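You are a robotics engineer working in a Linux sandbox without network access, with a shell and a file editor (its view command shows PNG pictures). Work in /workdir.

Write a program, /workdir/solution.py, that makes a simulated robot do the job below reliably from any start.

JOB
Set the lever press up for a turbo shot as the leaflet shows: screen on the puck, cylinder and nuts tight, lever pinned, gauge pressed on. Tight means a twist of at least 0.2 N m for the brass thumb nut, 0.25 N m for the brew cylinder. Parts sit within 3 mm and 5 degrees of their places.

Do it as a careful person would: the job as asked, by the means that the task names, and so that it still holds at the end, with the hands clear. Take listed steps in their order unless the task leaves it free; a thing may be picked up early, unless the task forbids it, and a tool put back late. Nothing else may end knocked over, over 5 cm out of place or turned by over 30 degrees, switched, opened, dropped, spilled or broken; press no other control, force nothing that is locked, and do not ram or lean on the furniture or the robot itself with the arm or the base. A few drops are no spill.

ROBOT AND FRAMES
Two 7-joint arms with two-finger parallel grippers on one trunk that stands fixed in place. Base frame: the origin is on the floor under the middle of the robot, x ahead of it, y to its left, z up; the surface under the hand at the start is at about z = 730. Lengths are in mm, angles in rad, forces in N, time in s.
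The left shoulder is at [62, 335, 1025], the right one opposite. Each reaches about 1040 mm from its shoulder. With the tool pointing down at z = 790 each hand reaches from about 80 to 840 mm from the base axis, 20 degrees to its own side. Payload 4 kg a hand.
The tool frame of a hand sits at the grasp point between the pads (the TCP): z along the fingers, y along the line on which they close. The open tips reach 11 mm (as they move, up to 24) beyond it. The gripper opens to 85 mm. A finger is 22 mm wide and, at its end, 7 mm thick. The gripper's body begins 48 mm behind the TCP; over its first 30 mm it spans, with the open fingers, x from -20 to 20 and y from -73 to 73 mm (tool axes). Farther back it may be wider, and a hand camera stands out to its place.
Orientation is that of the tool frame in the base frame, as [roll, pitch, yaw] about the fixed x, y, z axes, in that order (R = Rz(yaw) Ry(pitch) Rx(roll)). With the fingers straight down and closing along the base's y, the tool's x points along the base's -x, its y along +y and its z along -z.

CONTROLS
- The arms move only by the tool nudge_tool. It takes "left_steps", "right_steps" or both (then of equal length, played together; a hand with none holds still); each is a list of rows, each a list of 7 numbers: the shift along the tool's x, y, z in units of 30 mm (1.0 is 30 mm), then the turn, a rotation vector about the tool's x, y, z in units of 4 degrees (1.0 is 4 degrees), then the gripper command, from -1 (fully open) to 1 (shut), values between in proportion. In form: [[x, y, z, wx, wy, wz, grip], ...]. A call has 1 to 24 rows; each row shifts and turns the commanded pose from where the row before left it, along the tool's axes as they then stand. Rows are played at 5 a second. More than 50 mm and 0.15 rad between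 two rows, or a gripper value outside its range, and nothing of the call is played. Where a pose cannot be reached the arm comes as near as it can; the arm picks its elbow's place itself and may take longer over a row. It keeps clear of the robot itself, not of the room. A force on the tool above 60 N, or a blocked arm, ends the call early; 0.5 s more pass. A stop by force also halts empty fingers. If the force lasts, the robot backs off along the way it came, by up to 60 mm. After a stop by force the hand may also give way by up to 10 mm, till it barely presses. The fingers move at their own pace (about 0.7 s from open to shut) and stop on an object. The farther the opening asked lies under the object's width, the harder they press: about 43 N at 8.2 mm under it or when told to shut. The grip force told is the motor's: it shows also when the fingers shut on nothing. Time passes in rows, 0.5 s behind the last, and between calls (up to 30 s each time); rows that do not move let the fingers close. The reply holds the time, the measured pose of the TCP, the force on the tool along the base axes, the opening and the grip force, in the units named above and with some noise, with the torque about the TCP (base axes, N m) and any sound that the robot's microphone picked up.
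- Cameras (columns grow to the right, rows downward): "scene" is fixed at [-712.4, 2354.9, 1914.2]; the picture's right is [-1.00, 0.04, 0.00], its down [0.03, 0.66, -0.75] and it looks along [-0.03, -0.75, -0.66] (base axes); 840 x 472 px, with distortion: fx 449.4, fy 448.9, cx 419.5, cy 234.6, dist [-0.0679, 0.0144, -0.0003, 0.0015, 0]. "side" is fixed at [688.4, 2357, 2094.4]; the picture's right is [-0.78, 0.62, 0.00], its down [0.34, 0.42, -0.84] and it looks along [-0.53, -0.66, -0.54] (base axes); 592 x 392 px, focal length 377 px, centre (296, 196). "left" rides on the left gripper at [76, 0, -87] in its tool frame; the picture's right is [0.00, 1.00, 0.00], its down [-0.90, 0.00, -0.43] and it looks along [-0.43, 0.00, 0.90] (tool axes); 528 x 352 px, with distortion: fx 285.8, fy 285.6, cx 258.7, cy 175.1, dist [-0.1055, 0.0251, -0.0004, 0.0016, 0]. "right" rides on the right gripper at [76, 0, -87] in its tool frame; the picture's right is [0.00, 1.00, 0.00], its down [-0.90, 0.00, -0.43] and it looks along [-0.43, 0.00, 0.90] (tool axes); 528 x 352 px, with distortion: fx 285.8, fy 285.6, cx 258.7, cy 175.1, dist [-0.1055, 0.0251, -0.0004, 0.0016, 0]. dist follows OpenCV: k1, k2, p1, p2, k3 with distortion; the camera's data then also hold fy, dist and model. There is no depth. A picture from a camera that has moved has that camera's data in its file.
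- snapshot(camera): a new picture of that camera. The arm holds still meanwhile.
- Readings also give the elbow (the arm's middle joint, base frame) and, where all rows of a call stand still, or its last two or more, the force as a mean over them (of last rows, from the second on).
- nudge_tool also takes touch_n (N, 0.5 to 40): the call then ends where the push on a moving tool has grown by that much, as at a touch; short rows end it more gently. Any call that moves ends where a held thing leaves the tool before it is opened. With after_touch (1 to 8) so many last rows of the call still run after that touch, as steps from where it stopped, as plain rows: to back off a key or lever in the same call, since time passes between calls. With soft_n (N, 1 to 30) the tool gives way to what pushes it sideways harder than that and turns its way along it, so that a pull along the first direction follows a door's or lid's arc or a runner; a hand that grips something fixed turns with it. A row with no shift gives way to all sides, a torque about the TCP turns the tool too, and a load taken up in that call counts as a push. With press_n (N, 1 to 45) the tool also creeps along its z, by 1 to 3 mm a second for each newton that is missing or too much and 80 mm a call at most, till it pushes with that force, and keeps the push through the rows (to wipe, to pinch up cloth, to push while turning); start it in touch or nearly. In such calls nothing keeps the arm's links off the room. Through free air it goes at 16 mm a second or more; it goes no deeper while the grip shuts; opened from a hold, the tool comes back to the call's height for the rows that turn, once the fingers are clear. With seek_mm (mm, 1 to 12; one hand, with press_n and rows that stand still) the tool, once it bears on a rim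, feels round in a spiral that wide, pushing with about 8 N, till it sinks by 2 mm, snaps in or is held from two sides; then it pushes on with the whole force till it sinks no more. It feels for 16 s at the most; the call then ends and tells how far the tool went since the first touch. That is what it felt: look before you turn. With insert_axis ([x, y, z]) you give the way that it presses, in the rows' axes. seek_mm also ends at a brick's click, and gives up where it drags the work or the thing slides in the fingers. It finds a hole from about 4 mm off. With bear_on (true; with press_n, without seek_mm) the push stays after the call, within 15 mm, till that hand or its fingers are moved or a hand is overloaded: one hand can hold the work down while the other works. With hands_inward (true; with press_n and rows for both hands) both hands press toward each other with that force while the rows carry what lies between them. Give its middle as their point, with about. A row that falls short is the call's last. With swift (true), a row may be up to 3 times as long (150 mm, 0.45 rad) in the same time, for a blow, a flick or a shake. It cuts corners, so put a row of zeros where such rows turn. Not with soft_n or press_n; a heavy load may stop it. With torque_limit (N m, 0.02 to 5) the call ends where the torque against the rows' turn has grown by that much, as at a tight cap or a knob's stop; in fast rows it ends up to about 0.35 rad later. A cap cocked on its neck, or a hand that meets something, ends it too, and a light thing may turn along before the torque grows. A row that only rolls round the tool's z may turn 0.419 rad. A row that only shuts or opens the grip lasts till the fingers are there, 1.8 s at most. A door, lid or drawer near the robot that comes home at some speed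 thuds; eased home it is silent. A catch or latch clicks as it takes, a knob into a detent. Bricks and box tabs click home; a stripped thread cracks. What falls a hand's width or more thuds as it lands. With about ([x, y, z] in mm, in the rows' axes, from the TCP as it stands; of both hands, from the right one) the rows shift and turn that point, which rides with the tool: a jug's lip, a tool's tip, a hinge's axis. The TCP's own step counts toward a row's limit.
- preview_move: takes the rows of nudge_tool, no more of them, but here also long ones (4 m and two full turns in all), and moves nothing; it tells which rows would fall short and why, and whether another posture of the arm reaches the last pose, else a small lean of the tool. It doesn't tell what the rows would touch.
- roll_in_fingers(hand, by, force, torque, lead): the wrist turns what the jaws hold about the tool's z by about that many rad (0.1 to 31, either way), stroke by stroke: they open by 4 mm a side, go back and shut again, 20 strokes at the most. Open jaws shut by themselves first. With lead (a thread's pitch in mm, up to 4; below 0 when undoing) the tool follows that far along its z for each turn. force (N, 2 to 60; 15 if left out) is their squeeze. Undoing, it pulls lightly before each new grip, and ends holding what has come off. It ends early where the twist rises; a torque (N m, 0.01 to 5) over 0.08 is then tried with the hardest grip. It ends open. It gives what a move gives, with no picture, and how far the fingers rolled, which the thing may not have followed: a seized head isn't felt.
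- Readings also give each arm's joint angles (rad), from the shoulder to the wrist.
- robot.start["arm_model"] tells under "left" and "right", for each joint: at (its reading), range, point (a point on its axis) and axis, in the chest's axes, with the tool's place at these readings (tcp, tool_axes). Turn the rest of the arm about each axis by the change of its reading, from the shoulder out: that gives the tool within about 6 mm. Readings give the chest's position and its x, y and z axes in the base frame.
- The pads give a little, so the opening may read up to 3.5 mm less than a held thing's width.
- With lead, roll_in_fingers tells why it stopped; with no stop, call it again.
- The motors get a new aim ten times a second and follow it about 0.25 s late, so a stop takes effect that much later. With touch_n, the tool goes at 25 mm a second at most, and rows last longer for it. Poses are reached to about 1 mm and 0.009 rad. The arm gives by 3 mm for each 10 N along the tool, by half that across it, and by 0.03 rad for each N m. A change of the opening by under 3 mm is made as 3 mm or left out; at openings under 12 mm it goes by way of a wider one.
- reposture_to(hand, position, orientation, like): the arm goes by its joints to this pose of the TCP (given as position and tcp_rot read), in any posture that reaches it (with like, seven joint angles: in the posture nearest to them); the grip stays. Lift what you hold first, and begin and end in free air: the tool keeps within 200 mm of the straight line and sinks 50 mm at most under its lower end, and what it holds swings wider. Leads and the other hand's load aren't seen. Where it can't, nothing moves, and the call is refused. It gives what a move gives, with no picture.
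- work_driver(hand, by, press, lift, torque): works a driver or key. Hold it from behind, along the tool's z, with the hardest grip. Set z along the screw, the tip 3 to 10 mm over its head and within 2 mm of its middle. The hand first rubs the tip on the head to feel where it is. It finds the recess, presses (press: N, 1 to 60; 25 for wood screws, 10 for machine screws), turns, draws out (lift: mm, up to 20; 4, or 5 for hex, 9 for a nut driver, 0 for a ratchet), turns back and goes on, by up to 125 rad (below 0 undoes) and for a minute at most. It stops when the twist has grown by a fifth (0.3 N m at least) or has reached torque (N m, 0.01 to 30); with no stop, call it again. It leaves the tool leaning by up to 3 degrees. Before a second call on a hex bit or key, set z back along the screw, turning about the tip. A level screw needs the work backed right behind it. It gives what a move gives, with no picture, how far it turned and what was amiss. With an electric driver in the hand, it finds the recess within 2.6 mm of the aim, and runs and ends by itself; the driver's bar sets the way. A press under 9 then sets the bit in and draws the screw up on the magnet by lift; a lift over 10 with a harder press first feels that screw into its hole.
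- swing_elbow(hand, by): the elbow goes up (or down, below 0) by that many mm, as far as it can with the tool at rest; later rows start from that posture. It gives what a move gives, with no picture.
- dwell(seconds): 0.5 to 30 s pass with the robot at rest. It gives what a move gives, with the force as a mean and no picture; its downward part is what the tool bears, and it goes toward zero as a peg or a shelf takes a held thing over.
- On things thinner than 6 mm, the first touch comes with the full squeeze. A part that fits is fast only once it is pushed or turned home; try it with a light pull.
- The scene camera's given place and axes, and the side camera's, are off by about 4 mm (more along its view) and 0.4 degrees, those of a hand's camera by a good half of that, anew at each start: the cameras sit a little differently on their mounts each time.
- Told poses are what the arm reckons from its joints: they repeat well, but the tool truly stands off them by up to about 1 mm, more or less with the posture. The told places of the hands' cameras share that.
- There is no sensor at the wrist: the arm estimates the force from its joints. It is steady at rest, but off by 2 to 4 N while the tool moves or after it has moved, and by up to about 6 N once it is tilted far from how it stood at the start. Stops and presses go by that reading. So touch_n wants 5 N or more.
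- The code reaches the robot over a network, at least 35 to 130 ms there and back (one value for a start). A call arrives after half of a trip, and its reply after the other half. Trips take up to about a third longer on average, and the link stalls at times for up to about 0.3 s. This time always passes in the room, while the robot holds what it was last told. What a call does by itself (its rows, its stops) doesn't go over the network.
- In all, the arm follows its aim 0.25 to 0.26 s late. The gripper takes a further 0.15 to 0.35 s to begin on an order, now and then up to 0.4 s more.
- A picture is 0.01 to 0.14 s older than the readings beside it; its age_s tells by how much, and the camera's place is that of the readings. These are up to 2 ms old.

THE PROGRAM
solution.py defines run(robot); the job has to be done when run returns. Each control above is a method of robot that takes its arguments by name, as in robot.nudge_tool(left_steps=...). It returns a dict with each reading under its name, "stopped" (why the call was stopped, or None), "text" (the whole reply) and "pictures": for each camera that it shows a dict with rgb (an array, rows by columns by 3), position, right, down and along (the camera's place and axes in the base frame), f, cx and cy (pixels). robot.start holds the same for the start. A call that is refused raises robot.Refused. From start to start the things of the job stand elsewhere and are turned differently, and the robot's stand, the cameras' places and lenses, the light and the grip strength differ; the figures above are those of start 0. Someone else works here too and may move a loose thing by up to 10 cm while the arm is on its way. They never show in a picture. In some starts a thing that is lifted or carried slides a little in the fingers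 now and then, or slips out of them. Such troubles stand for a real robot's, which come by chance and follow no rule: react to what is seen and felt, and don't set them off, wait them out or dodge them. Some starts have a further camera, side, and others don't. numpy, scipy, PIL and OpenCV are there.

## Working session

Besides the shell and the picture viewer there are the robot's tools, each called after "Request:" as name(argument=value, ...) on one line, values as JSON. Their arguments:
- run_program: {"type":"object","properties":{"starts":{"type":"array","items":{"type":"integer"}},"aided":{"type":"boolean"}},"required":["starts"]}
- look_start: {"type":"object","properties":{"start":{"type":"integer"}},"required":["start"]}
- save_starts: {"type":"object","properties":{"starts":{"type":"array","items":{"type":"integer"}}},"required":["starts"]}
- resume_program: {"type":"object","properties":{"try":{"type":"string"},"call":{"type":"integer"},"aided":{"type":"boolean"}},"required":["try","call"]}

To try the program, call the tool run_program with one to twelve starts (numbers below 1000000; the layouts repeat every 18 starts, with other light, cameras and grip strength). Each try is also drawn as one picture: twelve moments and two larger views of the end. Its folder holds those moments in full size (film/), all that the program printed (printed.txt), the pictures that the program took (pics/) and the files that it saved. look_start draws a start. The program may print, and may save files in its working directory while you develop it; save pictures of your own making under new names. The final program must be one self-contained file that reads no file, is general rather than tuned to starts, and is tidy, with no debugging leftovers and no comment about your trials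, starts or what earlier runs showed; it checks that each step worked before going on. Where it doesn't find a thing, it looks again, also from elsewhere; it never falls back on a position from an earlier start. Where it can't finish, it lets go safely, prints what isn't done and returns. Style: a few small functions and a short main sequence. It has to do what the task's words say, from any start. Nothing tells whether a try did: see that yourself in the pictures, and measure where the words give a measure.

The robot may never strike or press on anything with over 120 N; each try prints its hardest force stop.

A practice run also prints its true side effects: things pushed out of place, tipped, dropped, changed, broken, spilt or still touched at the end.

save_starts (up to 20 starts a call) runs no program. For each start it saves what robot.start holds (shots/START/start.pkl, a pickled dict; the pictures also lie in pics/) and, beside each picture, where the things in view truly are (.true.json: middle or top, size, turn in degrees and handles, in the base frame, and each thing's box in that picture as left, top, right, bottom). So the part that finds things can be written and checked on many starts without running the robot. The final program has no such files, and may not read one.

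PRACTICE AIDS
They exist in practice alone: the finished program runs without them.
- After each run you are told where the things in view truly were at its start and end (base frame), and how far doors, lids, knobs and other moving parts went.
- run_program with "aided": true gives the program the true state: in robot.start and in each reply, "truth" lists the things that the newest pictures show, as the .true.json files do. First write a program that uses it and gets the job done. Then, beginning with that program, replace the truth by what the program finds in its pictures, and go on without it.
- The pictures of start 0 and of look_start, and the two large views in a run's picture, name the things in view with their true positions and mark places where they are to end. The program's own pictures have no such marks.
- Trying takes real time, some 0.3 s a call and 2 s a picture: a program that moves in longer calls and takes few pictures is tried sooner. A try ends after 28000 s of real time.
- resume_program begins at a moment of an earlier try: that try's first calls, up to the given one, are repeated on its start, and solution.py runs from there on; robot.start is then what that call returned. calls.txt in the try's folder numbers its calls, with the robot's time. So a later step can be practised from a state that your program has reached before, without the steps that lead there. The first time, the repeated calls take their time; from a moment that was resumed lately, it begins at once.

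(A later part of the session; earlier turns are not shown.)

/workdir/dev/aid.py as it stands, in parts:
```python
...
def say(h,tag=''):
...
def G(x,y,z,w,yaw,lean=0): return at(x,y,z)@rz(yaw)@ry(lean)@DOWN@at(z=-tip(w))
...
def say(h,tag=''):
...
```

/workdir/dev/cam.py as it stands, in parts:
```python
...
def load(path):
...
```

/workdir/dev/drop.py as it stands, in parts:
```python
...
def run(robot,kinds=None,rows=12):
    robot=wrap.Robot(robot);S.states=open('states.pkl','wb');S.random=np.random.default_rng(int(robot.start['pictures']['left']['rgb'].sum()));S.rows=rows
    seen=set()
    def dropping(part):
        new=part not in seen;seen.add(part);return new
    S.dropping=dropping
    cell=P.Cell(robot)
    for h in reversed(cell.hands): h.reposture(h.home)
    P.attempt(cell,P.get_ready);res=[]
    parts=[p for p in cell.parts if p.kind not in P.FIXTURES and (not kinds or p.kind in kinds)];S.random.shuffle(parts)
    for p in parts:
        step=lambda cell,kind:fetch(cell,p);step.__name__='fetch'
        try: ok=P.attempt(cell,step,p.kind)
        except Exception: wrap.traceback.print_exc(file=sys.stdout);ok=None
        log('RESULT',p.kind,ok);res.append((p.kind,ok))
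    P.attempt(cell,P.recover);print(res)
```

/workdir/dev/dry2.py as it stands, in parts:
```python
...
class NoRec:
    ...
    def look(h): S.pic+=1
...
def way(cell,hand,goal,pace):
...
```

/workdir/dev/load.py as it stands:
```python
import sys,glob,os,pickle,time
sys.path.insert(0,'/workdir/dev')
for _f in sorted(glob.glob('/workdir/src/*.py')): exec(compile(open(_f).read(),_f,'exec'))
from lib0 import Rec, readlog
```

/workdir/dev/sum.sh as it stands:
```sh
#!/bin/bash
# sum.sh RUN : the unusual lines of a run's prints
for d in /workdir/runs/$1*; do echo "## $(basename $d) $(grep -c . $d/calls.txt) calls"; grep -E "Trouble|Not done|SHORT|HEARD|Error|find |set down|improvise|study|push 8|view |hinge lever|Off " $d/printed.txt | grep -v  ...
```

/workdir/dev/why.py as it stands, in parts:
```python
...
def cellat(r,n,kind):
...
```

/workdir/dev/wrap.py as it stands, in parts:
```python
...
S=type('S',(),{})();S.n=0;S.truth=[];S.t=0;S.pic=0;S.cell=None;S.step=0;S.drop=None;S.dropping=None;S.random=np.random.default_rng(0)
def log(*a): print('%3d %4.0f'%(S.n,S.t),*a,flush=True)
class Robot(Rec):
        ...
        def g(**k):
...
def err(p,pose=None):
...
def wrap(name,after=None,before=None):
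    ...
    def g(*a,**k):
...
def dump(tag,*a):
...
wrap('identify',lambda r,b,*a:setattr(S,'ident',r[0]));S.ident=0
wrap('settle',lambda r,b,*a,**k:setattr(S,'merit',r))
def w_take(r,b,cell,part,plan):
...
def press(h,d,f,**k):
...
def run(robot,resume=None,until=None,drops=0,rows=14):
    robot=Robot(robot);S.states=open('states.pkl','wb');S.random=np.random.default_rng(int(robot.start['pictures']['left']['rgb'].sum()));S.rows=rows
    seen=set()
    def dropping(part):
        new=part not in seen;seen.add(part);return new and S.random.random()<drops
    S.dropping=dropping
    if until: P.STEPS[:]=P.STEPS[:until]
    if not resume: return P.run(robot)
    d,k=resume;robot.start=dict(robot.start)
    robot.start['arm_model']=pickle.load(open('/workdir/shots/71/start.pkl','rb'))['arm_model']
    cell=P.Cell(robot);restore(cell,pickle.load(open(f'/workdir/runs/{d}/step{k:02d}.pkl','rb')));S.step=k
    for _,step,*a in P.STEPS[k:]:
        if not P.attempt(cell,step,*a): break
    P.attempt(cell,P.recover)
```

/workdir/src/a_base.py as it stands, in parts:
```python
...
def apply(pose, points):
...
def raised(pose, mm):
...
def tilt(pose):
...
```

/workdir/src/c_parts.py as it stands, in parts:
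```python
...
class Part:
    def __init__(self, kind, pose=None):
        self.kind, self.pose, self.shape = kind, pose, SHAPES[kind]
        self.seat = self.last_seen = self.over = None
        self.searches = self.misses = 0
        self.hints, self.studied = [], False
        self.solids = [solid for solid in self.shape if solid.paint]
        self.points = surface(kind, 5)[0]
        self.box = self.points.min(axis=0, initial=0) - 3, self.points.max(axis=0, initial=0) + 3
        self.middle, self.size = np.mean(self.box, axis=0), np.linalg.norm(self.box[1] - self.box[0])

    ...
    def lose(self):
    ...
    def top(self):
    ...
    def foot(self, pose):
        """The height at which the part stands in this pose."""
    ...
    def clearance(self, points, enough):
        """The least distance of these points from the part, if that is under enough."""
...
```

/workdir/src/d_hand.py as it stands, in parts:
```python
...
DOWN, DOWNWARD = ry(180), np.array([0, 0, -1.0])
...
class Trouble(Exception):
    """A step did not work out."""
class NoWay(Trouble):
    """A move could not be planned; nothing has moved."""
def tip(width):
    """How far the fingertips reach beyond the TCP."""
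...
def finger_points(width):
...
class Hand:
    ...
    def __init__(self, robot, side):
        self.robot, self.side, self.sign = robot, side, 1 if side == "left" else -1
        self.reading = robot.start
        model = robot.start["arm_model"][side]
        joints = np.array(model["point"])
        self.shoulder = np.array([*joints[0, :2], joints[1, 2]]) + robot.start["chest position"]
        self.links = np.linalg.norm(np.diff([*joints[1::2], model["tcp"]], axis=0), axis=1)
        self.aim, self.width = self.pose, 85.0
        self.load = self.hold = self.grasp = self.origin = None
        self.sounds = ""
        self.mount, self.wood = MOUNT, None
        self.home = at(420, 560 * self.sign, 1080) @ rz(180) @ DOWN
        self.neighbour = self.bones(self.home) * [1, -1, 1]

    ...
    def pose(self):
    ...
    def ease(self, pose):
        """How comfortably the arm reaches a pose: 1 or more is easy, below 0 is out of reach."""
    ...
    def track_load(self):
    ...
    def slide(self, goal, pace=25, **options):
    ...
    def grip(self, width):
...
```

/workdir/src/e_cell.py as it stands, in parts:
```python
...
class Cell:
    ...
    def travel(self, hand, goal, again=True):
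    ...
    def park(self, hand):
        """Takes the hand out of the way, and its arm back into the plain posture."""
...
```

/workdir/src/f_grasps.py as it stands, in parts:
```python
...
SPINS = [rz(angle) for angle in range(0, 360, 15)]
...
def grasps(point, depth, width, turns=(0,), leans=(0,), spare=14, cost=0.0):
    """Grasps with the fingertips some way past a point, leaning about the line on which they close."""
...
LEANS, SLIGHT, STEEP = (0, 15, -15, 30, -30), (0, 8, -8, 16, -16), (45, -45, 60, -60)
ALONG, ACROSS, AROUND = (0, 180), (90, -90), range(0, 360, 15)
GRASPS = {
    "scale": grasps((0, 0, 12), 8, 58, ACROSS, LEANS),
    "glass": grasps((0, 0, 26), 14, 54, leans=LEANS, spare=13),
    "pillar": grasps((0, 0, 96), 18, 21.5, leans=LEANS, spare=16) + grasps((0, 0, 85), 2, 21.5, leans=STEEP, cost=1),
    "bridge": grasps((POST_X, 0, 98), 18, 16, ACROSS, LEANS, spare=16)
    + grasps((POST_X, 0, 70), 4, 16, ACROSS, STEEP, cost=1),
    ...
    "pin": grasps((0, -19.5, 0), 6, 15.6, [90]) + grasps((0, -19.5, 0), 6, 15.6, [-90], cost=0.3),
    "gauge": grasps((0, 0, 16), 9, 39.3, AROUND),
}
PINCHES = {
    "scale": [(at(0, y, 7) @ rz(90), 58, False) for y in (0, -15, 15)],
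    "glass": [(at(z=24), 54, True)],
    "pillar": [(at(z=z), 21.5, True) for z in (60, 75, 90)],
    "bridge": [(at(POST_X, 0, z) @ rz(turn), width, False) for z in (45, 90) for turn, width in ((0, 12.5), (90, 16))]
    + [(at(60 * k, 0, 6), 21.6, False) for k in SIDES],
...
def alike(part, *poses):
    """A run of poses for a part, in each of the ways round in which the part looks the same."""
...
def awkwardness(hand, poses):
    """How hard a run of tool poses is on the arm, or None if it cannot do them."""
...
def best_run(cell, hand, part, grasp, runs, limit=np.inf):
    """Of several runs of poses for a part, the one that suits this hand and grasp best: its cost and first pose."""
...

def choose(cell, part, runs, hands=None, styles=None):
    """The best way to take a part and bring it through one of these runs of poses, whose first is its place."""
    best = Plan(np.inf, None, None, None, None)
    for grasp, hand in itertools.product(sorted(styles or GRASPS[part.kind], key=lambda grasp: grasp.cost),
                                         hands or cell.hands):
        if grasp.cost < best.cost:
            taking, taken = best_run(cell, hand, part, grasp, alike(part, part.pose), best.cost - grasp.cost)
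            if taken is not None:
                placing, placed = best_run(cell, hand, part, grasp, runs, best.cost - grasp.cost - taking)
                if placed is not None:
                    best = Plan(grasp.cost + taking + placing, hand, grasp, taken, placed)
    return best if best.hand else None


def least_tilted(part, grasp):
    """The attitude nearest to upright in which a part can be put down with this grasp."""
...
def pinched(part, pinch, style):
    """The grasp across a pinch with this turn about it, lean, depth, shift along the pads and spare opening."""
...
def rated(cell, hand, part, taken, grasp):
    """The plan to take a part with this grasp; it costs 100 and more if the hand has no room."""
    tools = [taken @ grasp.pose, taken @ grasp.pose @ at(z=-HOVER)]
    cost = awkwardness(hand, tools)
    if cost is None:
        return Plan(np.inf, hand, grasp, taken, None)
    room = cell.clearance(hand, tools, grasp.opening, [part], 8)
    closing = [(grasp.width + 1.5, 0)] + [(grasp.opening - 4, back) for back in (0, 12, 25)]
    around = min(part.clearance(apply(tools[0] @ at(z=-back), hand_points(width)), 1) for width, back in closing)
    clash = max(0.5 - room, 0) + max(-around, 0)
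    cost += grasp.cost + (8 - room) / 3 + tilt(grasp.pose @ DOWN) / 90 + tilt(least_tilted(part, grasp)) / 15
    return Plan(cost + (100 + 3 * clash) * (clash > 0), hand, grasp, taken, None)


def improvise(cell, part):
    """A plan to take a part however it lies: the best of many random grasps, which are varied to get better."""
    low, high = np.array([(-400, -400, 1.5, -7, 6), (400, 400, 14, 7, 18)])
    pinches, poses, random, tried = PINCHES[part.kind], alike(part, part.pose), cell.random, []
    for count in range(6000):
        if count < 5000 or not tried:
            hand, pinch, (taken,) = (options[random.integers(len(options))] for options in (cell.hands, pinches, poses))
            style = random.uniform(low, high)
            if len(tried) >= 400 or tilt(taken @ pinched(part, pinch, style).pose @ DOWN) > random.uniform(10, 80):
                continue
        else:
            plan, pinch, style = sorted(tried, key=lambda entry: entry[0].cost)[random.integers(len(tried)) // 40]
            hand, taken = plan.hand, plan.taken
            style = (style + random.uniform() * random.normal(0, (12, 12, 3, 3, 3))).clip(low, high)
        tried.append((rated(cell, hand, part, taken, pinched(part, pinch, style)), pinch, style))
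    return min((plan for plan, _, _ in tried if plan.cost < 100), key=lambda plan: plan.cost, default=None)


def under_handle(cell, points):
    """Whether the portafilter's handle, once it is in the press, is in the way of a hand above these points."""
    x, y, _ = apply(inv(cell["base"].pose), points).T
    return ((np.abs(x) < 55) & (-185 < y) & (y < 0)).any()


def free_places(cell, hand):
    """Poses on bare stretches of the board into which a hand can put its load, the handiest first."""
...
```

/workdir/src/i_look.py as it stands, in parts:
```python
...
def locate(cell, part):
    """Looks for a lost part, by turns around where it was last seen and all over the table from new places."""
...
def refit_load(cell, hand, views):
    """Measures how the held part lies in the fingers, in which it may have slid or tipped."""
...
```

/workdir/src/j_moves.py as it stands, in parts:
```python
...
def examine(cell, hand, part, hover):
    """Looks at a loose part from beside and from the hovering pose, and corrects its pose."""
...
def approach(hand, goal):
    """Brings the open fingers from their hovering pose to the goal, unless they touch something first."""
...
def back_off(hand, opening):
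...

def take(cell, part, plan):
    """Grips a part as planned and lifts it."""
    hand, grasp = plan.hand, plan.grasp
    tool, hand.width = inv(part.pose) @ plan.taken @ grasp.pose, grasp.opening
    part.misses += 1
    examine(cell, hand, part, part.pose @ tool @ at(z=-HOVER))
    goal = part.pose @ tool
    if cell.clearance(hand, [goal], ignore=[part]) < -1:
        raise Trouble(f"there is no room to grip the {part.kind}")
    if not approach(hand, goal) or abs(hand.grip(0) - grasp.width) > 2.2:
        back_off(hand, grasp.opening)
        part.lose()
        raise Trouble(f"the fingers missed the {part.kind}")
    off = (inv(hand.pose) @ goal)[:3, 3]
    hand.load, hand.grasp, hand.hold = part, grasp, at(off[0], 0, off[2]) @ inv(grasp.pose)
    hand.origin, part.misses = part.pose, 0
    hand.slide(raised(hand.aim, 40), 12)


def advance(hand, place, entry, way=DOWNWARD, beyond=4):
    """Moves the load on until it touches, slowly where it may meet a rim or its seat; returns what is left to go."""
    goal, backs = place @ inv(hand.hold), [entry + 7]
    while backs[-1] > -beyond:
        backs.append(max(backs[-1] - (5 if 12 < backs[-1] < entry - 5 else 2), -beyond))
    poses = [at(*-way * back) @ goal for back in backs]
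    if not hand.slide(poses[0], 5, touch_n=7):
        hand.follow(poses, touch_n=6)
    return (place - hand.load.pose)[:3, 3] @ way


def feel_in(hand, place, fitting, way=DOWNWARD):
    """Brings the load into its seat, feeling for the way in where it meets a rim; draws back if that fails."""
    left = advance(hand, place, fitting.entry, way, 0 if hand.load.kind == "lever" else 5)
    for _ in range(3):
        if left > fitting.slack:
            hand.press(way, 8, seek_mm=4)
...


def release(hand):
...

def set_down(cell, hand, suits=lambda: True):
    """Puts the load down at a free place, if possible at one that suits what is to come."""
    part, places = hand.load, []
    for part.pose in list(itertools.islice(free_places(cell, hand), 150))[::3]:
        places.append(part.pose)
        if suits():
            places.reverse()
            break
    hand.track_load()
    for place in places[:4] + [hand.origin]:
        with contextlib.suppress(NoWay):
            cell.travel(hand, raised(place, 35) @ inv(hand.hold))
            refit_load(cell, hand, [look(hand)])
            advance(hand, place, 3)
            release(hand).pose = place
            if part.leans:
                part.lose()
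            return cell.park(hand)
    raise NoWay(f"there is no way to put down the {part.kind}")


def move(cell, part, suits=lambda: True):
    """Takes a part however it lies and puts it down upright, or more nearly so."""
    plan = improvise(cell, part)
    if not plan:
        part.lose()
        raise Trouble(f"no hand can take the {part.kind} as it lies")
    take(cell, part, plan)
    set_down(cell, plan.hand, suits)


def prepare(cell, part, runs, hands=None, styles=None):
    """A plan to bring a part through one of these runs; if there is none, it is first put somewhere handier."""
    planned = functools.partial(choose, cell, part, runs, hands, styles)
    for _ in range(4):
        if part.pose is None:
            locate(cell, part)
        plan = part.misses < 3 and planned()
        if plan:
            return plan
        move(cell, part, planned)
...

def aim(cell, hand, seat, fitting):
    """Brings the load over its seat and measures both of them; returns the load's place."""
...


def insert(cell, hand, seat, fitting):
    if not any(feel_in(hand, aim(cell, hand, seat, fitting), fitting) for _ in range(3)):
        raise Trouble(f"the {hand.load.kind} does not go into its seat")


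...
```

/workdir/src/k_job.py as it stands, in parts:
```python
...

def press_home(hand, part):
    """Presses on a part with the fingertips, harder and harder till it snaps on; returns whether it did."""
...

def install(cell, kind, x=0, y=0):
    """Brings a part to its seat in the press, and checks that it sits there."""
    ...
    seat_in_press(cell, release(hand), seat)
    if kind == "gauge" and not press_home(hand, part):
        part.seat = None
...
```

```bash
cd /workdir
python3 - <<'EOF'
p='dev/wrap.py';s=open(p).read()
s=s.replace("def log(*a): print('%3d %4.0f'%(S.n,S.t),*a,flush=True)","S.file=None\ndef log(*a): print('%3d %4.0f'%(S.n,S.t),*a,flush=True,file=S.file)\ndef say(*a):\n    print(*a,flush=True,file=S.file)\n    if S.file and a[0].startswith('Not done'): print(*a)\nP.print=say")
s=s.replace("    robot=Robot(robot);S.states","    if not hasattr(robot,'set'): S.file=open('log.txt','w')\n    robot=Robot(robot);S.states")
open(p,'w').write(s)
p='dev/drop.py';s=open(p).read();s=s.replace("    robot=wrap.Robot(robot);","    S.file=open('log.txt','w');robot=wrap.Robot(robot);");open(p,'w').write(s)
EOF
for d in runs/04[12]*; do cp $d/printed.txt $d/log.txt; done; sed -i 's/printed.txt/log.txt/' dev/sum.sh dev/dsum.py; sed -i 's/|view |hinge lever//; s/"HEARD snap"/-E "HEARD snap|missing \\[\\]  true"/' dev/sum.sh; cat dev/sum.sh | tail -1 | cut -c1-300; W=150 N=14 bash dev/sum.sh 042
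```

```text
for d in /workdir/runs/$1*; do echo "## $(basename $d) $(grep -c . $d/calls.txt) calls"; grep -E "Trouble|Not done|SHORT|HEARD|Error|find |set down|improvise|study|push 8|Off " $d/log.txt | grep -v -E "HEARD snap|missing \[\]  true" | cut -c1-${W:-170} | awk '{k=$0; sub(/^ *[0-9]+ +[0-9]+ /,"",k); i
## 042_start63 551 calls
 43  123 push 8 {'seek_mm': 4} moved [-1.3 -0.3  0.1]
116  284 push 8 {'seek_mm': 4} moved [-0.3  0.1 -1.1]
Trouble: the screen is not as it was thought to lie.
313  742 find 1s missing [] [('screen', 441, -308, 752, 0)] true [[(441, -309, 753, 0)]]
320  755 study screen [ 441. -308.  752.] True m=0.68 [ 441. -308.  753.] e=(-0.2 0.5 -0.3) t0/0 true [(441, -309, 753, 0)] cpu 4
411  928 improvise lever tilt 15 ('right', np.float64(6.6), 22, 'lean 9->22') cpu 6
426  969 set down lever [ 480. -139.  751.] cpu 2
426  969 improvise pin tilt 0 ('right', np.float64(2.2), 42, 'lean 1->16') cpu 10
441 1013 set down pin [411. 129. 748.] cpu 5
441 1013 improvise pin tilt 0 ('left', np.float64(1.4), 42, 'lean 0->15') cpu 8
Trouble: the pin lies differently than it seemed.
446 1033 improvise pin tilt 0 ('right', np.float64(1.5), 42, 'lean 0->45') cpu 7
463 1085 set down pin [411. 129. 748.] cpu 6
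510 1180 Off 2 0 lever 1.0mm 0.3deg m=0.60 [-0.1 -0.   1. ] seat e=(0.4 1.5 -1.6) y-0.3 t2/178
## 042_start64 446 calls
 43  116 push 8 {'seek_mm': 4} moved [-2.   0.6 -0.9]
 64  155 Off 2 0 glass 1.1mm 0.8deg m=0.32 [ 0.1 -0.6  0.9] seat e=(-0.5 2.1 0.0) t0/0
Trouble: the screen is not as it was thought to lie.
307  717 find 1s missing [] [('screen', 350, -328, 752, 0)] true [[(350, -328, 753, 0)]]
315  737 study screen [ 350. -328.  752.] True m=0.59 [ 350. -328.  753.] e=(0.0 0.2 -0.0) t0/0 true [(350, -328, 753, 0)] cpu 4
## 042_start65 526 calls
 43  117 push 8 {'seek_mm': 4} moved [-1.4  0.7 -0.1]
100  230 Off 2 0 pillar 1.3mm 0.5deg m=0.58 [ 0.  -1.1 -0.8] seat e=(0.4 0.8 0.0) t0/0
111  254    HEARD thud
Trouble: the bridge slipped out of the fingers.
120  269 find 5s missing [] [('bridge', 471, 233, 809, 7)] true [[(471, 233, 809, 6)]]
127  287 study bridge [471. 233. 809.] True m=0.70 [471. 233. 808.] e=(0.2 0.2 -1.0) y+0.5 t6/6 true [(471, 233, 809, 6)] cpu 36
233  560 improvise nut tilt 37 ('left', np.float64(1.4), 27.5, 'lean 3->39') cpu 6
242  586    HEARD thud
Trouble: the nut slipped out of the fingers.
251  603 find 0s missing [] [('nut', 472, 252, 747, 0)] true [[(471, 251, 747, 180), (470, 105, 893, 0)]]
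259  622 study nut [472. 252. 747.] True m=0.73 [471. 251. 747.] e=(-0.1 0.4 0.0) t0/180 true [(471, 251, 747, 180), (470, 105, 893, 0)] cpu 5
Trouble: the nut does not go into its seat.
292  689 set down nut [330. -99. 747.] cpu 2
305  730 push 8 {'seek_mm': 4} moved [ -0.1   1.3 -17. ]
## 042_start66 472 calls
 43  120 push 8 {'seek_mm': 4} moved [-0.3  0.8 -0.2]
Trouble: the glass is not as it was thought to lie.
 60  148 find 2s missing [] [('glass', 300, 377, 770, 0)] true [[(301, 379, 771, 0)]]
 68  166 study glass [300. 377. 770.] True m=0.43 [301. 377. 770.] e=(-0.1 -1.6 -0.9) t2/0 true [(301, 379, 771, 0)] cpu 8
120  279 Off 2 0 pillar 1.7mm 0.5deg m=0.61 [-0.1 -1.2 -1.1] seat e=(-0.6 0.5 0.0) t0/0
138  319 improvise nut tilt 26 ('right', np.float64(0.9), 27.5, 'lean 11->25') cpu 5
155  366 set down nut [447. 194. 747.] cpu 3
441 1046 push 8 {'seek_mm': 4} moved [27.5  1.   0.4]
## 042_start67 493 calls
 43  126 push 8 {'seek_mm': 4} moved [-1.4 -0.2 -0.1]
116  273 improvise nut tilt 18 ('right', np.float64(0.8), 27.5, 'lean 6->24') cpu 5
133  324 set down nut [339. 270. 747.] cpu 5
309  753 push 8 {'seek_mm': 4} moved [-0.8  1.  -1.5]
393  924    HEARD thud
Trouble: the piston slipped out of the fingers.
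403  941 find 1s missing [] [('piston', 428, -287, 782, 0)] true [[(428, -288, 783, 0)]]
411  956 study piston [ 428. -287.  782.] True m=0.63 [ 429. -287.  783.] e=(0.9 0.7 0.0) t0/0 true [(428, -288, 783, 0)] cpu 10
459 1076 push 8 {'seek_mm': 4} moved [26.6  0.2  0.9]
469 1102 Off 2 0 lever 2.0mm 1.1deg m=0.60 [ 0.1 -0.4  2. ] seat e=(0.2 1.2 -1.6) y+0.5 t2/2
## 042_start68 512 calls
 43  119 push 8 {'seek_mm': 4} moved [-2.1 -0.3  0.2]
128  294 push 8 {'seek_mm': 4} moved [-0.4  0.7 -8.9]
218  494 improvise nut tilt 27 ('left', np.float64(1.6), 27.5, 'lean 11->22') cpu 6
233  530 set down nut [422.  77. 747.] cpu 2
431  918 improvise pin tilt 0 ('right', np.float64(1.2), 42, 'lean 1->16') cpu 7
448  967 set down pin [422.  47. 748.] cpu 2
## 042_start69 562 calls
 44  116 push 8 {'seek_mm': 4} moved [-1.4 -1.8  0.2]
 84  197 Off 2 0 pillar 1.0mm 0.6deg m=0.63 [ 0.6 -0.  -0.8] seat e=(-0.9 0.3 0.0) t0/0
Trouble: the bridge slipped out of the fingers.
121  272 find 5s missing [] [('bridge', 473, 236, 805, 0)] true [[(473, 236, 805, 0)]]
128  289 study bridge [473. 236. 805.] True m=0.72 [473. 236. 805.] e=(0.1 -0.2 0.2) y-0.1 t0/0 true [(473, 236, 805, 0)] cpu 33
419  935 push 8 {'seek_mm': 4} moved [-0.3 -0.4 -0.4]
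469 1040 improvise lever tilt 0 ('right', np.float64(0.3), 22, 'lean 0->0') cpu 8
485 1088 set down lever [ 450. -270.  751.] cpu 2
527 1188 push 8 {'seek_mm': 4} moved [-20.1  -2.8  -0.5]
528 1191 push 8 {'seek_mm': 4} moved [-7.7 -0.5  0.3]
537 1207 Off 2 0 lever 1.6mm 0.8deg m=0.64 [-0.1 -0.3  1.6] seat e=(0.1 -1.1 -1.6) y+0.1 t2/2
## 042_start70 1033 calls
 30   48 find 54s missing ['leaflet']  true [[]]
 44  122 push 8 {'seek_mm': 4} moved [-0.9  0.6 -0.1]
 81  201 push 8 {'seek_mm': 4} moved [ -1.4   0.1 -14.4]
 86  209 Off 2 0 pillar 1.3mm 0.3deg m=0.63 [-1.1  0.7 -0.3] seat e=(1.3 -0.6 0.0) t0/0
213  499 improvise nut tilt 0 ('left', np.float64(1.4), 27.5, 'lean 0->0') cpu 5
229  536 set down nut [469.  79. 747.] cpu 1
Trouble: the screen is not as it was thought to lie.
329  766 find 1s missing [] [('screen', 478, -358, 755, 1)] true [[(479, -358, 753, 0)]]
337  780 study screen [ 478. -358.  755.] True m=0.71 [ 478. -358.  753.] e=(-0.6 0.5 0.3) t0/0 true [(479, -358, 753, 0)] cpu 4
Trouble: the cylinder is not as it was thought to lie.
366  832 find 1s missing [] [('cylinder', 633, -261, 768, 0)] true [[(634, -262, 768, 0)]]
373  847 study cylinder [ 633. -261.  768.] True m=0.67 [ 633. -261.  768.] e=(-0.5 0.5 0.0) t0/0 true [(634, -262, 768, 0)] cpu 12
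474 1088 Off 2 0 lever 1.4mm 0.3deg m=0.63 [ 0.  -0.1  1.3] seat e=(-0.8 2.2 -1.6) y-0.2 t2/2
475 1094 improvise gauge tilt 0 ('right', np.float64(0.1), 39.3, 'lean 0->0') cpu 7
```

```bash
cd /workdir; grep -h "examine nut" runs/03[2-5]*/printed.txt runs/042*/log.txt | sed 's/.* t//' | sort | uniq -c | sort -rn | tr '\n' ';'; echo; sed -n '/install nut 100/,$p' runs/042_start65/log.txt | cut -c1-140 | head -42; grep -A6 "advance" runs/042_start65/log.txt | grep -B1 -A3 "short\|SHORT" | head; tail -4 runs/042_start65/calls.txt | cut -c1-200
```

```text
     36 0/0;      7 0/180;      1 5/0;      1 35/37;      1 34/36;      1 31/33;      1 30/30;      1 29/28;      1 28/29;      1 24/22;      1 2/0;
231  553 ===== 8 install nut 100 pics 47 cpu 114
233  560 improvise nut tilt 37 ('left', np.float64(1.4), 27.5, 'lean 3->39') cpu 6
237  571 examine nut m=0.72 d=0.4/3.3 e=(-0.7 -0.6 -1.1) t35/37
241  579 took w=27.1
242  586    HEARD thud
242  586    STOP in row 23 (left hand): the held thing left the tool; the commanded pose is now the measured one
Trouble: the nut slipped out of the fingers.
251  603 find 0s missing [] [('nut', 472, 252, 747, 0)] true [[(471, 251, 747, 180), (470, 105, 893, 0)]]
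259  622 study nut [472. 252. 747.] True m=0.73 [471. 251. 747.] e=(-0.1 0.4 0.0) t0/180 true [(471, 251, 747, 180), (470, 105, 893, 0)] cpu
259  622 plan nut left cost 1.59 lean 0 cpu 5.4
263  632 examine nut m=0.69 d=0.2/0.0 e=(-0.1 0.6 0.0) t0/180
267  639 took w=28.1
270  646 load m=0.54 d= [-0.4 -0.   0.1] [-0.   0.2 -0. ] e=(-0.9 0.6 0.0) t0/180
270  646 press True m=0.53 d= [-0.1  1.   0. ] -0.1 bridge e=(-0.7 0.7 -0.4) y-0.1 t0/0 cpu 0.3
272  651 advance left=-4.8 xyz [ 0.   0.1 -4.8] F [-1. -4.  0.]
275  654 load m=0.55 d= [-0.1 -0.   0.2] [0.  0.2 0. ] e=(-0.8 0.2 -0.8) t0/180
275  654 press True m=0.55 d= [ 0.3 -0.1  0. ] 0.0 bridge e=(-0.4 0.6 -0.4) y-0.1 t0/0 cpu 0.3
277  659 advance left=-5.0 xyz [-0.1  0.3 -5. ] F [-0. -1.  1.]
280  661 load m=0.56 d= [-0.1  0.   0.2] [ 0.   0.1 -0. ] e=(-0.6 0.6 -1.0) t0/179
280  661 press True m=0.54 d= [-0.1  0.4  0. ] -0.0 bridge e=(-0.4 0.9 -0.4) y-0.1 t0/0 cpu 0.3
282  667 advance left=-5.0 xyz [-0.4  0.1 -5. ] F [-2. -2. -0.]
Trouble: the nut does not go into its seat.
286  676 load m=0.49 d= [0.2 0.1 0.2] [ 0.  -0.1 -0. ] e=(-0.4 0.0 -0.5) t0/179
288  680 advance left=-0.7 xyz [-0.6 -0.1 -0.7] F [-1. -3.  1.]
292  689 set down nut [330. -99. 747.] cpu 2
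292  689 plan nut left cost 1.51 lean 0 cpu 0.4
296  697 examine nut m=0.65 d=0.8/0.0 e=(0.0 0.2 0.0) t0/180
300  704 took w=28.1
302  707 load m=0.55 d= [-0.3 -0.   0.1] [-0.   0.2 -0. ] e=(-0.8 0.5 0.1) t0/180
302  707 press True m=0.57 d= [-0.1 -0.6  0. ] 0.0 bridge e=(-0.5 0.4 -0.4) y-0.1 t0/0 cpu 0.3
304  712 advance left=9.4 xyz [-0.1 -0.4  9.4] F [-0.  0. -1.]
305  730 push 8 {'seek_mm': 4} moved [ -0.1   1.3 -17. ]
313  748 load m=0.59 d= [-0.3 -0.   0.1] [ 0.   0.1 -0. ] e=(-0.5 0.6 -1.2) t0/179
313  748 press True m=0.55 d= [0.3 0.2 0. ] 0.1 bridge e=(-0.2 0.6 -0.4) y+0.0 t0/0 cpu 0.3
315  753 advance left=-5.2 xyz [-0.4  0.1 -5.2] F [-0. -2. -1.]
318  755 load m=0.60 d= [-0.1 -0.   0.1] [0.  0.1 0. ] e=(-0.3 -0.0 -0.9) t0/179
318  755 press True m=0.55 d= [-0.3 -0.1  0. ] 0.1 bridge e=(-0.5 0.4 -0.4) y+0.1 t0/0 cpu 0.3
320  761 advance left=-5.4 xyz [-0.5  0.2 -5.4] F [-2. -2. -1.]
Trouble: the nut does not go into its seat.
324  769 load m=0.49 d= [-0.1  0.   0.1] [-0.   0.1 -0. ] e=(-0.0 -0.8 -1.4) t0/179
326  774 advance left=-0.9 xyz [ 0.   0.  -0.9] F [-0. -2.  2.]
329  781 set down nut [330. -99. 747.] cpu 2
523 1207.2 s nudge_tool
524 1208.0 s reposture_to
525 1212.5 s nudge_tool
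526 1217.1 s nudge_tool
```

```bash
cd /workdir; (ulimit -v 3000000; timeout 300 python3 dev/crop.py 042_start65/264:471,251,747:32 042_start65/$(grep -m1 "examine nut" runs/042_start65/log.txt | awk '{print $1}'):340,97,747:32 042_start65/238:617,401,744:32)
```

```text
(no output)
```

View /workdir/v/a.png

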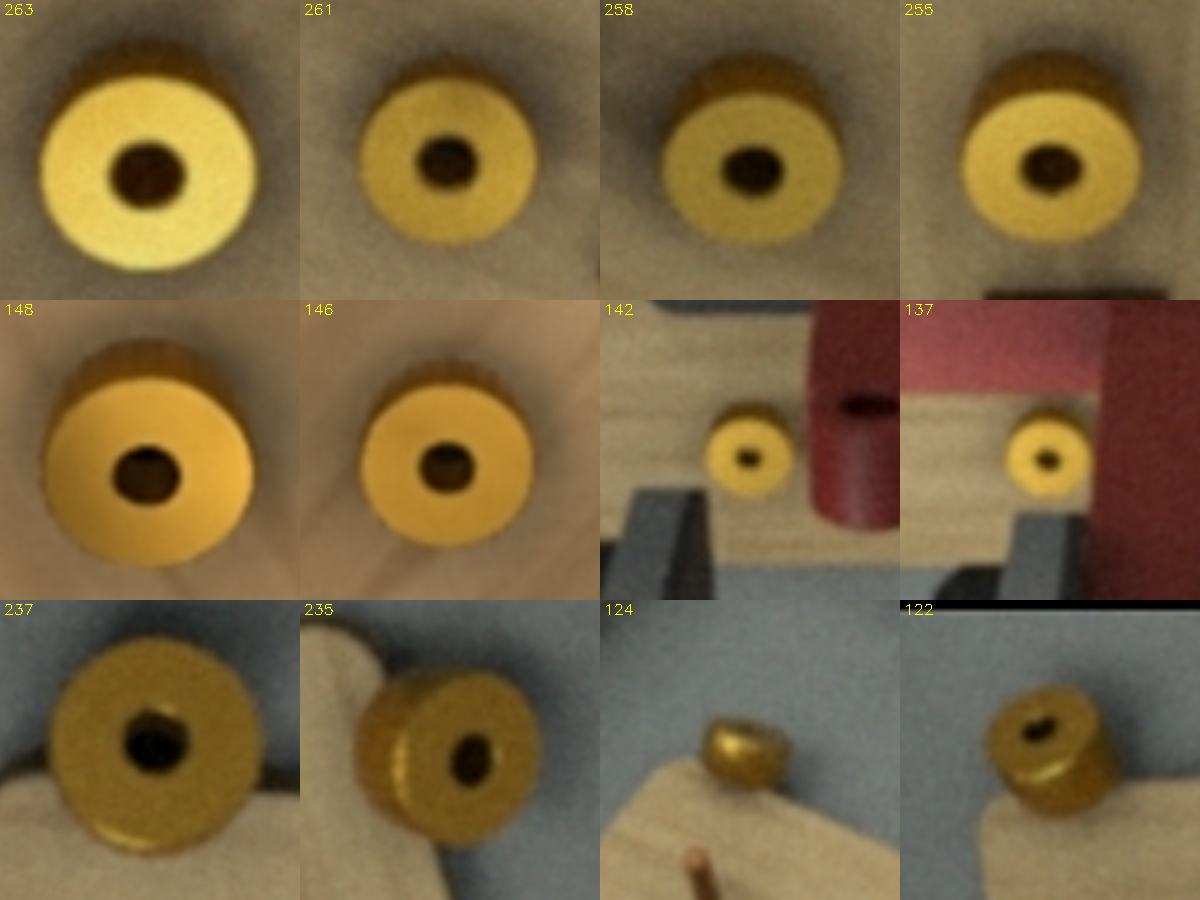

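```bash
cd /workdir; grep -h "examine lever" runs/03[2-5]*/printed.txt runs/042*/log.txt | sed 's/.* t//' | tr '\n' ';'; grep "examine lever" runs/042_start63/log.txt runs/042_start67/log.txt | cut -c1-80; python3 - <<'EOF'
import json,glob
for s in range(18):
    for f in glob.glob(f'/workdir/shots/{s}/pics/*.true.json'):
        T=[x for x in json.load(open(f))['things'] if x['name']=='press lever']
        if T: print(s,T[0]['tilt'],end='; ');break
print(T)
EOF
n=$(grep "examine lever" runs/042_start63/log.txt | tail -1 | awk '{print $1}'); (ulimit -v 3000000; timeout 300 python3 dev/crop.py 042_start63/$n:480,-110,751:110 042_start67/440:610,-53,751:110)
```

```text
1/0;0/0;1/0;12/11;28/150;0/180;18/19;0/0;0/0;5/6;23/158;0/180;0/0;0/0;0/0;6/6;0/0;0/0;0/0;runs/042_start63/log.txt:415  943 examine lever m=0.65 d=1.4/7.4 e=(-0.3 1.6 -0.
runs/042_start63/log.txt:477 1114 examine lever m=0.63 d=1.2/0.1 e=(-1.2 1.9 -0.
runs/042_start67/log.txt:440 1028 examine lever m=0.60 d=1.5/0.1 e=(1.6 0.5 1.0)
0 11; 1 0; 2 0; 3 150; 4 19; 5 0; 6 0; 7 0; 8 6; 9 158; 10 0; 11 0; 12 0; 13 0; 14 6; 15 0; 16 0; 17 0; [{'name': 'press lever', 'centre': [518.0, -308.0, 759.0], 'size': [211.0, 22.0, 22.0], 'yaw': -91.0, 'tilt': 0, 'foot_top_z': [748.0, 770.0], 'box': [236, 75, 254, 87]}]
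```

View /workdir/v/a.png

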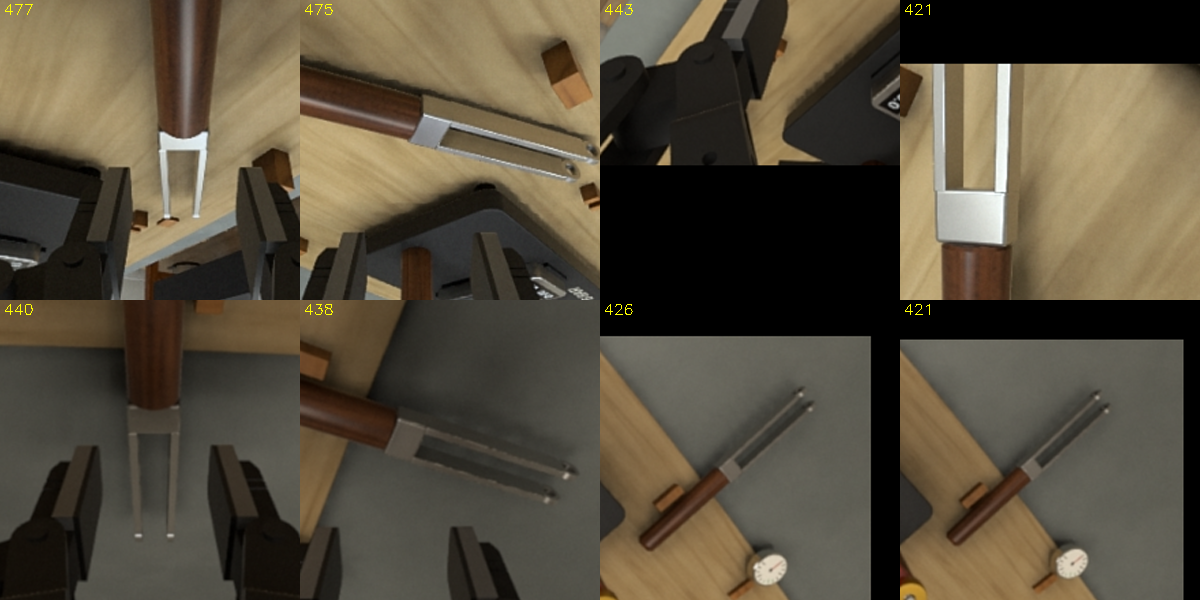

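```bash
cd /workdir; python3 - <<'EOF'
p='src/f_grasps.py';s=open(p).read()
s=s.replace('''    "gauge": grasps((0, 0, 16), 9, 39.3, AROUND),''','''    "gauge": grasps((0, 0, 16), 9, 39.3, AROUND) + grasps((0, 0, 16), 6, 39.3, AROUND, LEANS[1:], cost=0.5),''')
s=s.replace("+ tilt(grasp.pose @ DOWN) / 90 + tilt(least_tilted(part, grasp)) / 15","+ tilt(grasp.pose @ DOWN) / 90 + min(tilt(least_tilted(part, grasp)) / 5, 2.5)")
a=s.index('def improvise(');b=s.index('def under_handle(')
s=s[:a]+'''def improvise(cell, part):
    """A plan to take a part however it lies or is held: the best of many random grasps, varied to get better."""
    low, high = np.array([(-400, -400, 1.5, -7, 6), (400, 400, 14, 7, 18)])
    choices = [hand for hand in cell.hands if not hand.load], PINCHES[part.kind], alike(part, part.pose)
    held, random, tried = any(hand.load is part for hand in cell.hands), cell.random, []
    while len(tried) < 400:
        hand, pinch, (taken,) = (options[random.integers(len(options))] for options in choices)
        grasp = pinched(part, pinch, style := random.uniform(low, high))
        if tilt((at() if held else taken) @ grasp.pose @ DOWN) < random.uniform(10, 90):
            tried.append((rated(cell, hand, part, taken, grasp), pinch, style))
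    for _ in range(800):
        plan, pinch, style = sorted(tried, key=lambda entry: entry[0].cost)[random.integers(len(tried)) // 40]
        style = (style + random.uniform() * random.normal(0, (12, 12, 3, 3, 3))).clip(low, high)
        tried.append((rated(cell, plan.hand, part, plan.taken, pinched(part, pinch, style)), pinch, style))
    return min((plan for plan, _, _ in tried if plan.cost < 100), key=lambda plan: plan.cost, default=None)


'''+s[b:]
open(p,'w').write(s)

p='src/j_moves.py';s=open(p).read()
a=s.index('def take(');b=s.index('def advance(')
s=s[:a]+'''def close_on(hand, part, grasp, goal):
    """Brings the open fingers to the goal and shuts them on the part there; returns whether they hold it."""
    if not approach(hand, goal) or abs(hand.grip(0) - grasp.width) > 2.2:
        back_off(hand, grasp.opening)
        return False
    off = (inv(hand.pose) @ goal)[:3, 3]
    hand.load, hand.grasp, hand.hold = part, grasp, at(off[0], 0, off[2]) @ inv(grasp.pose)
    return True


def take(cell, part, plan):
    """Grips a part as planned and lifts it."""
    hand, grasp = plan.hand, plan.grasp
    tool, hand.width = inv(part.pose) @ plan.taken @ grasp.pose, grasp.opening
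    part.misses += 1
    examine(cell, hand, part, part.pose @ tool @ at(z=-HOVER))
    goal = part.pose @ tool
    if cell.clearance(hand, [goal], ignore=[part]) < -1:
        raise Trouble(f"there is no room to grip the {part.kind}")
    if not close_on(hand, part, grasp, goal):
        part.lose()
        raise Trouble(f"the fingers missed the {part.kind}")
    part.origin, part.misses = goal @ inv(grasp.pose), 0
    hand.slide(raised(hand.aim, 40), 12)


def hand_over(cell, hand):
    """Turns the load over by passing it to the other hand; returns the hand that has it then."""
    other, part = cell.other(hand), hand.load
    poses = [at(430, 0, 1160) @ rx(90 * hand.sign) @ spin for spin in SPINS]
    cell.park(other)
    cell.travel(hand, max(poses, key=lambda pose: min(hand.ease(pose), 1) + (pose @ hand.hold)[2, 2] + pose[2, 0] / 4))
    refit_load(cell, hand, [look(hand)])
    plan = not other.load and improvise(cell, part)
    if plan:
        goal, other.width = plan.taken @ plan.grasp.pose, plan.grasp.opening
        cell.travel(other, goal @ at(z=-HOVER))
        if close_on(other, part, plan.grasp, goal):
            release(hand)
            hand, other = other, hand
        cell.park(other)
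    return hand


'''+s[b:]
s=s.replace('''0 if hand.load.kind == "lever" else 5)''','''0 if hand.load.kind == "lever" else 6)''')
a=s.index('def set_down(');b=s.index('def aim(')
s=s[:a]+'''def set_down(cell, hand, suits=lambda: True):
    """Puts the load down at a free place, if possible at one that suits what is to come."""
    part, places = hand.load, list(itertools.islice(free_places(cell, hand), 150))

    def suited(place):
        part.pose = place
        return suits()

    for place in [*itertools.islice(filter(suited, places), 1), *places[:30:6], part.origin]:
        with contextlib.suppress(NoWay):
            hand.track_load()
            cell.travel(hand, raised(place, 35) @ inv(hand.hold))
            refit_load(cell, hand, [look(hand)])
            advance(hand, place, 3)
            release(hand).pose = place
            break
    else:
        raise NoWay(f"there is no way to put down the {part.kind}")
    cell.park(hand)
    if part.leans:
        part.lose()


def move(cell, part, suits=lambda: True):
    """Takes a part however it lies and puts it down upright, or more nearly so."""
    plan = improvise(cell, part)
    if not plan:
        part.lose()
        raise Trouble(f"no hand can take the {part.kind} as it lies")
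    take(cell, part, plan)
    set_down(cell, hand_over(cell, plan.hand) if tilt(least_tilted(part, plan.grasp)) > 12 else plan.hand, suits)


def prepare(cell, part, runs, hands=None, styles=None):
    """A plan to bring a part through one of these runs; if there is none, it is first put somewhere handier."""
    hands, styles = hands or cell.hands, styles or GRASPS[part.kind]
    planned = functools.partial(choose, cell, part, runs, hands, styles)
    for _ in range(3):
        if part.pose is None:
            locate(cell, part)
        plan = part.misses < 3 and planned()
        if plan:
            return plan
        if all(best_run(cell, hand, part, grasp, runs)[1] is None for grasp in styles for hand in hands):
            raise NoWay(f"no hand gets to the place of the {part.kind}")
        move(cell, part, planned)
    raise Trouble(f"the {part.kind} does not lie handily yet")


'''+s[b:]
s=s.replace('''    if not any(feel_in(hand, aim(cell, hand, seat, fitting), fitting) for _ in range(3)):
        raise Trouble(f"the {hand.load.kind} does not go into its seat")
''','''    """Puts the load into its seat. A nut takes the thread only one way up, so it is turned over if it does not."""
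    kind = hand.load.kind
    if not any(feel_in(hand, aim(cell, hand, seat, fitting), fitting) for _ in range(3)):
        if kind == "nut":
            set_down(cell, hand_over(cell, hand))
        raise Trouble(f"the {kind} does not go into its seat")
''')
open(p,'w').write(s)
p='src/f_grasps.py';s=open(p).read()
s=s.replace("def choose(cell, part, runs, hands=None, styles=None):","def choose(cell, part, runs, hands, styles):").replace('''itertools.product(sorted(styles or GRASPS[part.kind], key=lambda grasp: grasp.cost),
                                         hands or cell.hands):''','''itertools.product(sorted(styles, key=lambda grasp: grasp.cost), hands):''')
open(p,'w').write(s)
p='src/d_hand.py';s=open(p).read();s=s.replace("self.load = self.hold = self.grasp = self.origin = None","self.load = self.hold = self.grasp = None");open(p,'w').write(s)
p='src/c_parts.py';s=open(p).read();s=s.replace("self.seat = self.last_seen = self.over = None","self.seat = self.origin = self.last_seen = self.over = None");open(p,'w').write(s)
p='src/k_job.py';s=open(p).read()
a=s.index('def press_home(');b=s.index('def install(')
s=s[:a]+'''def press_home(cell, hand, part):
    """Presses on the middle of a part with the fingertips, harder and harder; returns whether it snapped on."""
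    hand.width, top = 16, at(*part.pose[:2, 3], part.top())
    poses = [top @ spin @ ry(lean) @ DOWN @ at(10 * np.sign(-lean), 0, -tip(16)) for spin in SPINS for lean in LEANS]
    goal = min(poses, key=lambda pose: (awkwardness(hand, [pose, pose @ at(z=-HOVER)]) or np.inf)
               + gap(hand.pose, pose)[1] / 200 + tilt(pose @ DOWN) / 30)
    cell.travel(hand, goal @ at(z=-HOVER))
    approach(hand, goal)
    for force in (20, 30, 38, 45):
        if "snap" not in hand.sounds:
            hand.press(DOWNWARD, force)
    hand.slide(goal @ at(z=-HOVER), 10)
    hand.grip(60)
    return "snap" in hand.sounds


'''+s[b:]
s=s.replace("not press_home(hand, part)","not press_home(cell, hand, part)")
open(p,'w').write(s)
p='dev/wrap.py';s=open(p).read()
s=s.replace("wrap('settle',","wrap('hand_over',lambda r,b,cell,hand:log('hand_over',hand.side,'->',r.side,r.load.kind,err(r.load)))\nwrap('settle',")
open(p,'w').write(s)
EOF
sed -i 's/improvise|study|/improvise|study|hand_over|/' dev/sum.sh
cat > /tmp/t2.py <<'EOF'
import sys; sys.path.insert(0,'/workdir/dev')
from why import *
p=ry(30)@DOWN@at(10*np.sign(-30),0,-tip(16));q=apply(p,finger_points(16));print('lowest',q[q[:,2].argsort()[:4]].round(1))
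c,m=cellat('042_start65',290,'nut');import load
for kind in ('nut','cylinder','gauge','basket','glass','scale','portafilter','piston'):
  for hand in c.hands[:1]:
    part=next(p for p in c.parts[::-1] if p.kind==kind);old=part.pose,part.seat;part.seat=None
    A=(rx(98) if kind=='piston' else rx(180))@at(*-part.middle);part.pose=at(400,300,740-part.foot(A))@A
    plan=improvise(c,part);hand=plan.hand;g=plan.grasp
    hand.load,hand.grasp,hand.hold=part,g,inv(g.pose);hand.width=0
    poses=[at(430,0,1160)@rx(90*hand.sign)@spin for spin in SPINS]
    T=max(poses,key=lambda pose:min(hand.ease(pose),1)+(pose@hand.hold)[2,2]+pose[2,0]/4)
    R=dict(hand.reading);hand.reading=dict(R);hand.reading[hand.side+'_opening']=g.width
    n1=len(c.way(hand,T,32))
    hand.reading.update({hand.side+'_position':T[:3,3],hand.side+'_tcp_rot':Rotation.from_matrix(T[:3,:3]).as_euler('xyz')});hand.aim=T;part.pose=T@hand.hold
    p2=improvise(c,part);o=c.other(hand)
    print(kind,hand.side,'%.1f'%plan.cost,g.width,'left over %.0f'%tilt(least_tilted(part,g)),'rows',n1,'ease %.1f'%hand.ease(T),T[:3,0].round(1),end=' -> ')
    if p2:
        o.width=p2.grasp.opening;G=p2.taken@p2.grasp.pose
        print('%.1f'%p2.cost,p2.grasp.width,'z',G[:3,2].round(1),'left over %.0f'%tilt(least_tilted(part,p2.grasp)),'room %.1f'%c.clearance(o,[G],p2.grasp.opening,[part]),end=' ')
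        try: print(len(c.way(o,G@at(z=-HOVER),45)))
        except NoWay as e: print(e)
    else: print(None)
    hand.reading=R;hand.aim=hand.home;hand.load=None;part.pose,part.seat=old
EOF
(ulimit -v 3000000; OPENBLAS_NUM_THREADS=1 timeout 550 python3 /tmp/t2.py) & (ulimit -v 1900000; OPENBLAS_NUM_THREADS=1; cd /workdir; python3 - <<'EOF'
import sys; sys.path.insert(0,'/workdir/dev')
import pickle
for s,r in ((16,'042_start70'),(9,'042_start63'),(5,'035_start41')):
    st=pickle.load(open(f'/workdir/runs/{r}/step01.pkl','rb'));pickle.dump([(k,p) for k,p,_,_ in st['parts']],open(f'/tmp/found{s}.pkl','wb'))
EOF
STOP=1 timeout 500 python3 dev/dry2.py 16 9 > /tmp/o3 2>&1); wait; grep -v "plan [^g]" /tmp/o3
```

```text
lowest [[ 15.8 -11.5  -9.1]
 [ 15.8  11.5  -9.1]
 [ 19.4  11.5  -8.4]
 [ 19.4 -11.5  -8.4]]
nut left 1.1 27.5 left over 0 rows 19 ease 1.5 [0.3 0.  1. ] -> 1.1 27.5 z [ 0.  1. -0.] left over 0 room 8.0 13
cylinder left 4.8 69.2 left over 110 rows 19 ease 1.5 [0.3 0.  1. ] -> 0.9 57.4 z [-0.1  1.  -0.3] left over 0 room 22.7 12
gauge left 5.9 39.3 left over 125 rows 19 ease 1.5 [0.3 0.  1. ] -> 1.1 39.3 z [ 0.  1. -0.] left over 0 room 8.1 13
basket right 4.6 53.2 left over 102 rows 29 ease 1.5 [ 0.  0. -1.] -> 0.9 59.3 z [ 0.  -0.9 -0.4] left over 0 room 14.1 12
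glass left 4.6 54 left over 77 rows 19 ease 1.5 [0.3 0.  1. ] -> 0.6 54 z [-0.2  0.7 -0.7] left over 0 room 9.0 13
scale left 5.2 58 left over 125 rows 19 ease 1.5 [0.3 0.  1. ] -> 4.2 58 z [-0.2  0.6 -0.8] left over 0 room 4.1 16
portafilter right 5.2 68 left over 113 rows 19 ease 1.5 [ 0.3 -0.   1. ] -> 1.4 21 z [ 0.  -1.   0.1] left over 0 room 22.8 18
piston left 1.3 16 left over 0 rows 19 ease 1.5 [0.3 0.  1. ] -> 1.7 44.6 z [ 0.   0.1 -1. ] left over 0 room 6.6 13
#### start 16
 29   55 plan glass left cost 0.02 lean 0 cpu 0.0
207  347 improvise nut tilt 0 ('left', np.float64(1.3), 27.5, 'lean 0->0') cpu 5
220  373 set down nut [469.  79. 747.] cpu 1
378  673 hinge lever right [95. -0. 17.] 1.0 pin cost 0.0 lean 60 room 66 cpu 1.7
   way 3.1s 41 rows [ 548.  102. 1005.] [540.  72. 989.]
410  757 plan gauge right cost 1.54 lean 15 cpu 0.4
calls 428 t 792 pics 81 way cpu 14
#### start 9
 28   54 plan glass left cost 0.05 lean 0 cpu 0.0
364  644 hinge lever right [100.  -0.  17.] 0.9 pin cost 0.3 lean 30 room 56 cpu 1.8
364  644 improvise lever tilt 15 ('right', np.float64(6.3), 22, 'lean 4->19') cpu 5
376  672 set down lever [ 480. -139.  751.] cpu 2
376  672 improvise pin tilt 0 ('right', np.float64(1.9), 42, 'lean 4->19') cpu 7
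389  698 set down pin [411. 129. 748.] cpu 10
389  698 improvise pin tilt 0 ('right', np.float64(1.2), 42, 'lean 0->15') cpu 7
401  723 set down pin [411. 129. 748.] cpu 9
401  723 improvise pin tilt 0 ('left', np.float64(1.7), 42, 'lean 0->45') cpu 7
414  753 set down pin [409. 188. 748.] cpu 2
Trouble: the pin does not lie handily yet.
414  753 hinge lever right [100.  -0.  17.] 0.9 pin cost 0.3 lean 30 room 56 cpu 1.6
443  821 plan gauge right cost 3.67 lean 15 cpu 0.6
calls 462 t 857 pics 90 way cpu 11<sys>:0: UserWarning: Gimbal lock detected. Setting third angle to zero since it is not possible to uniquely determine all angles.
```

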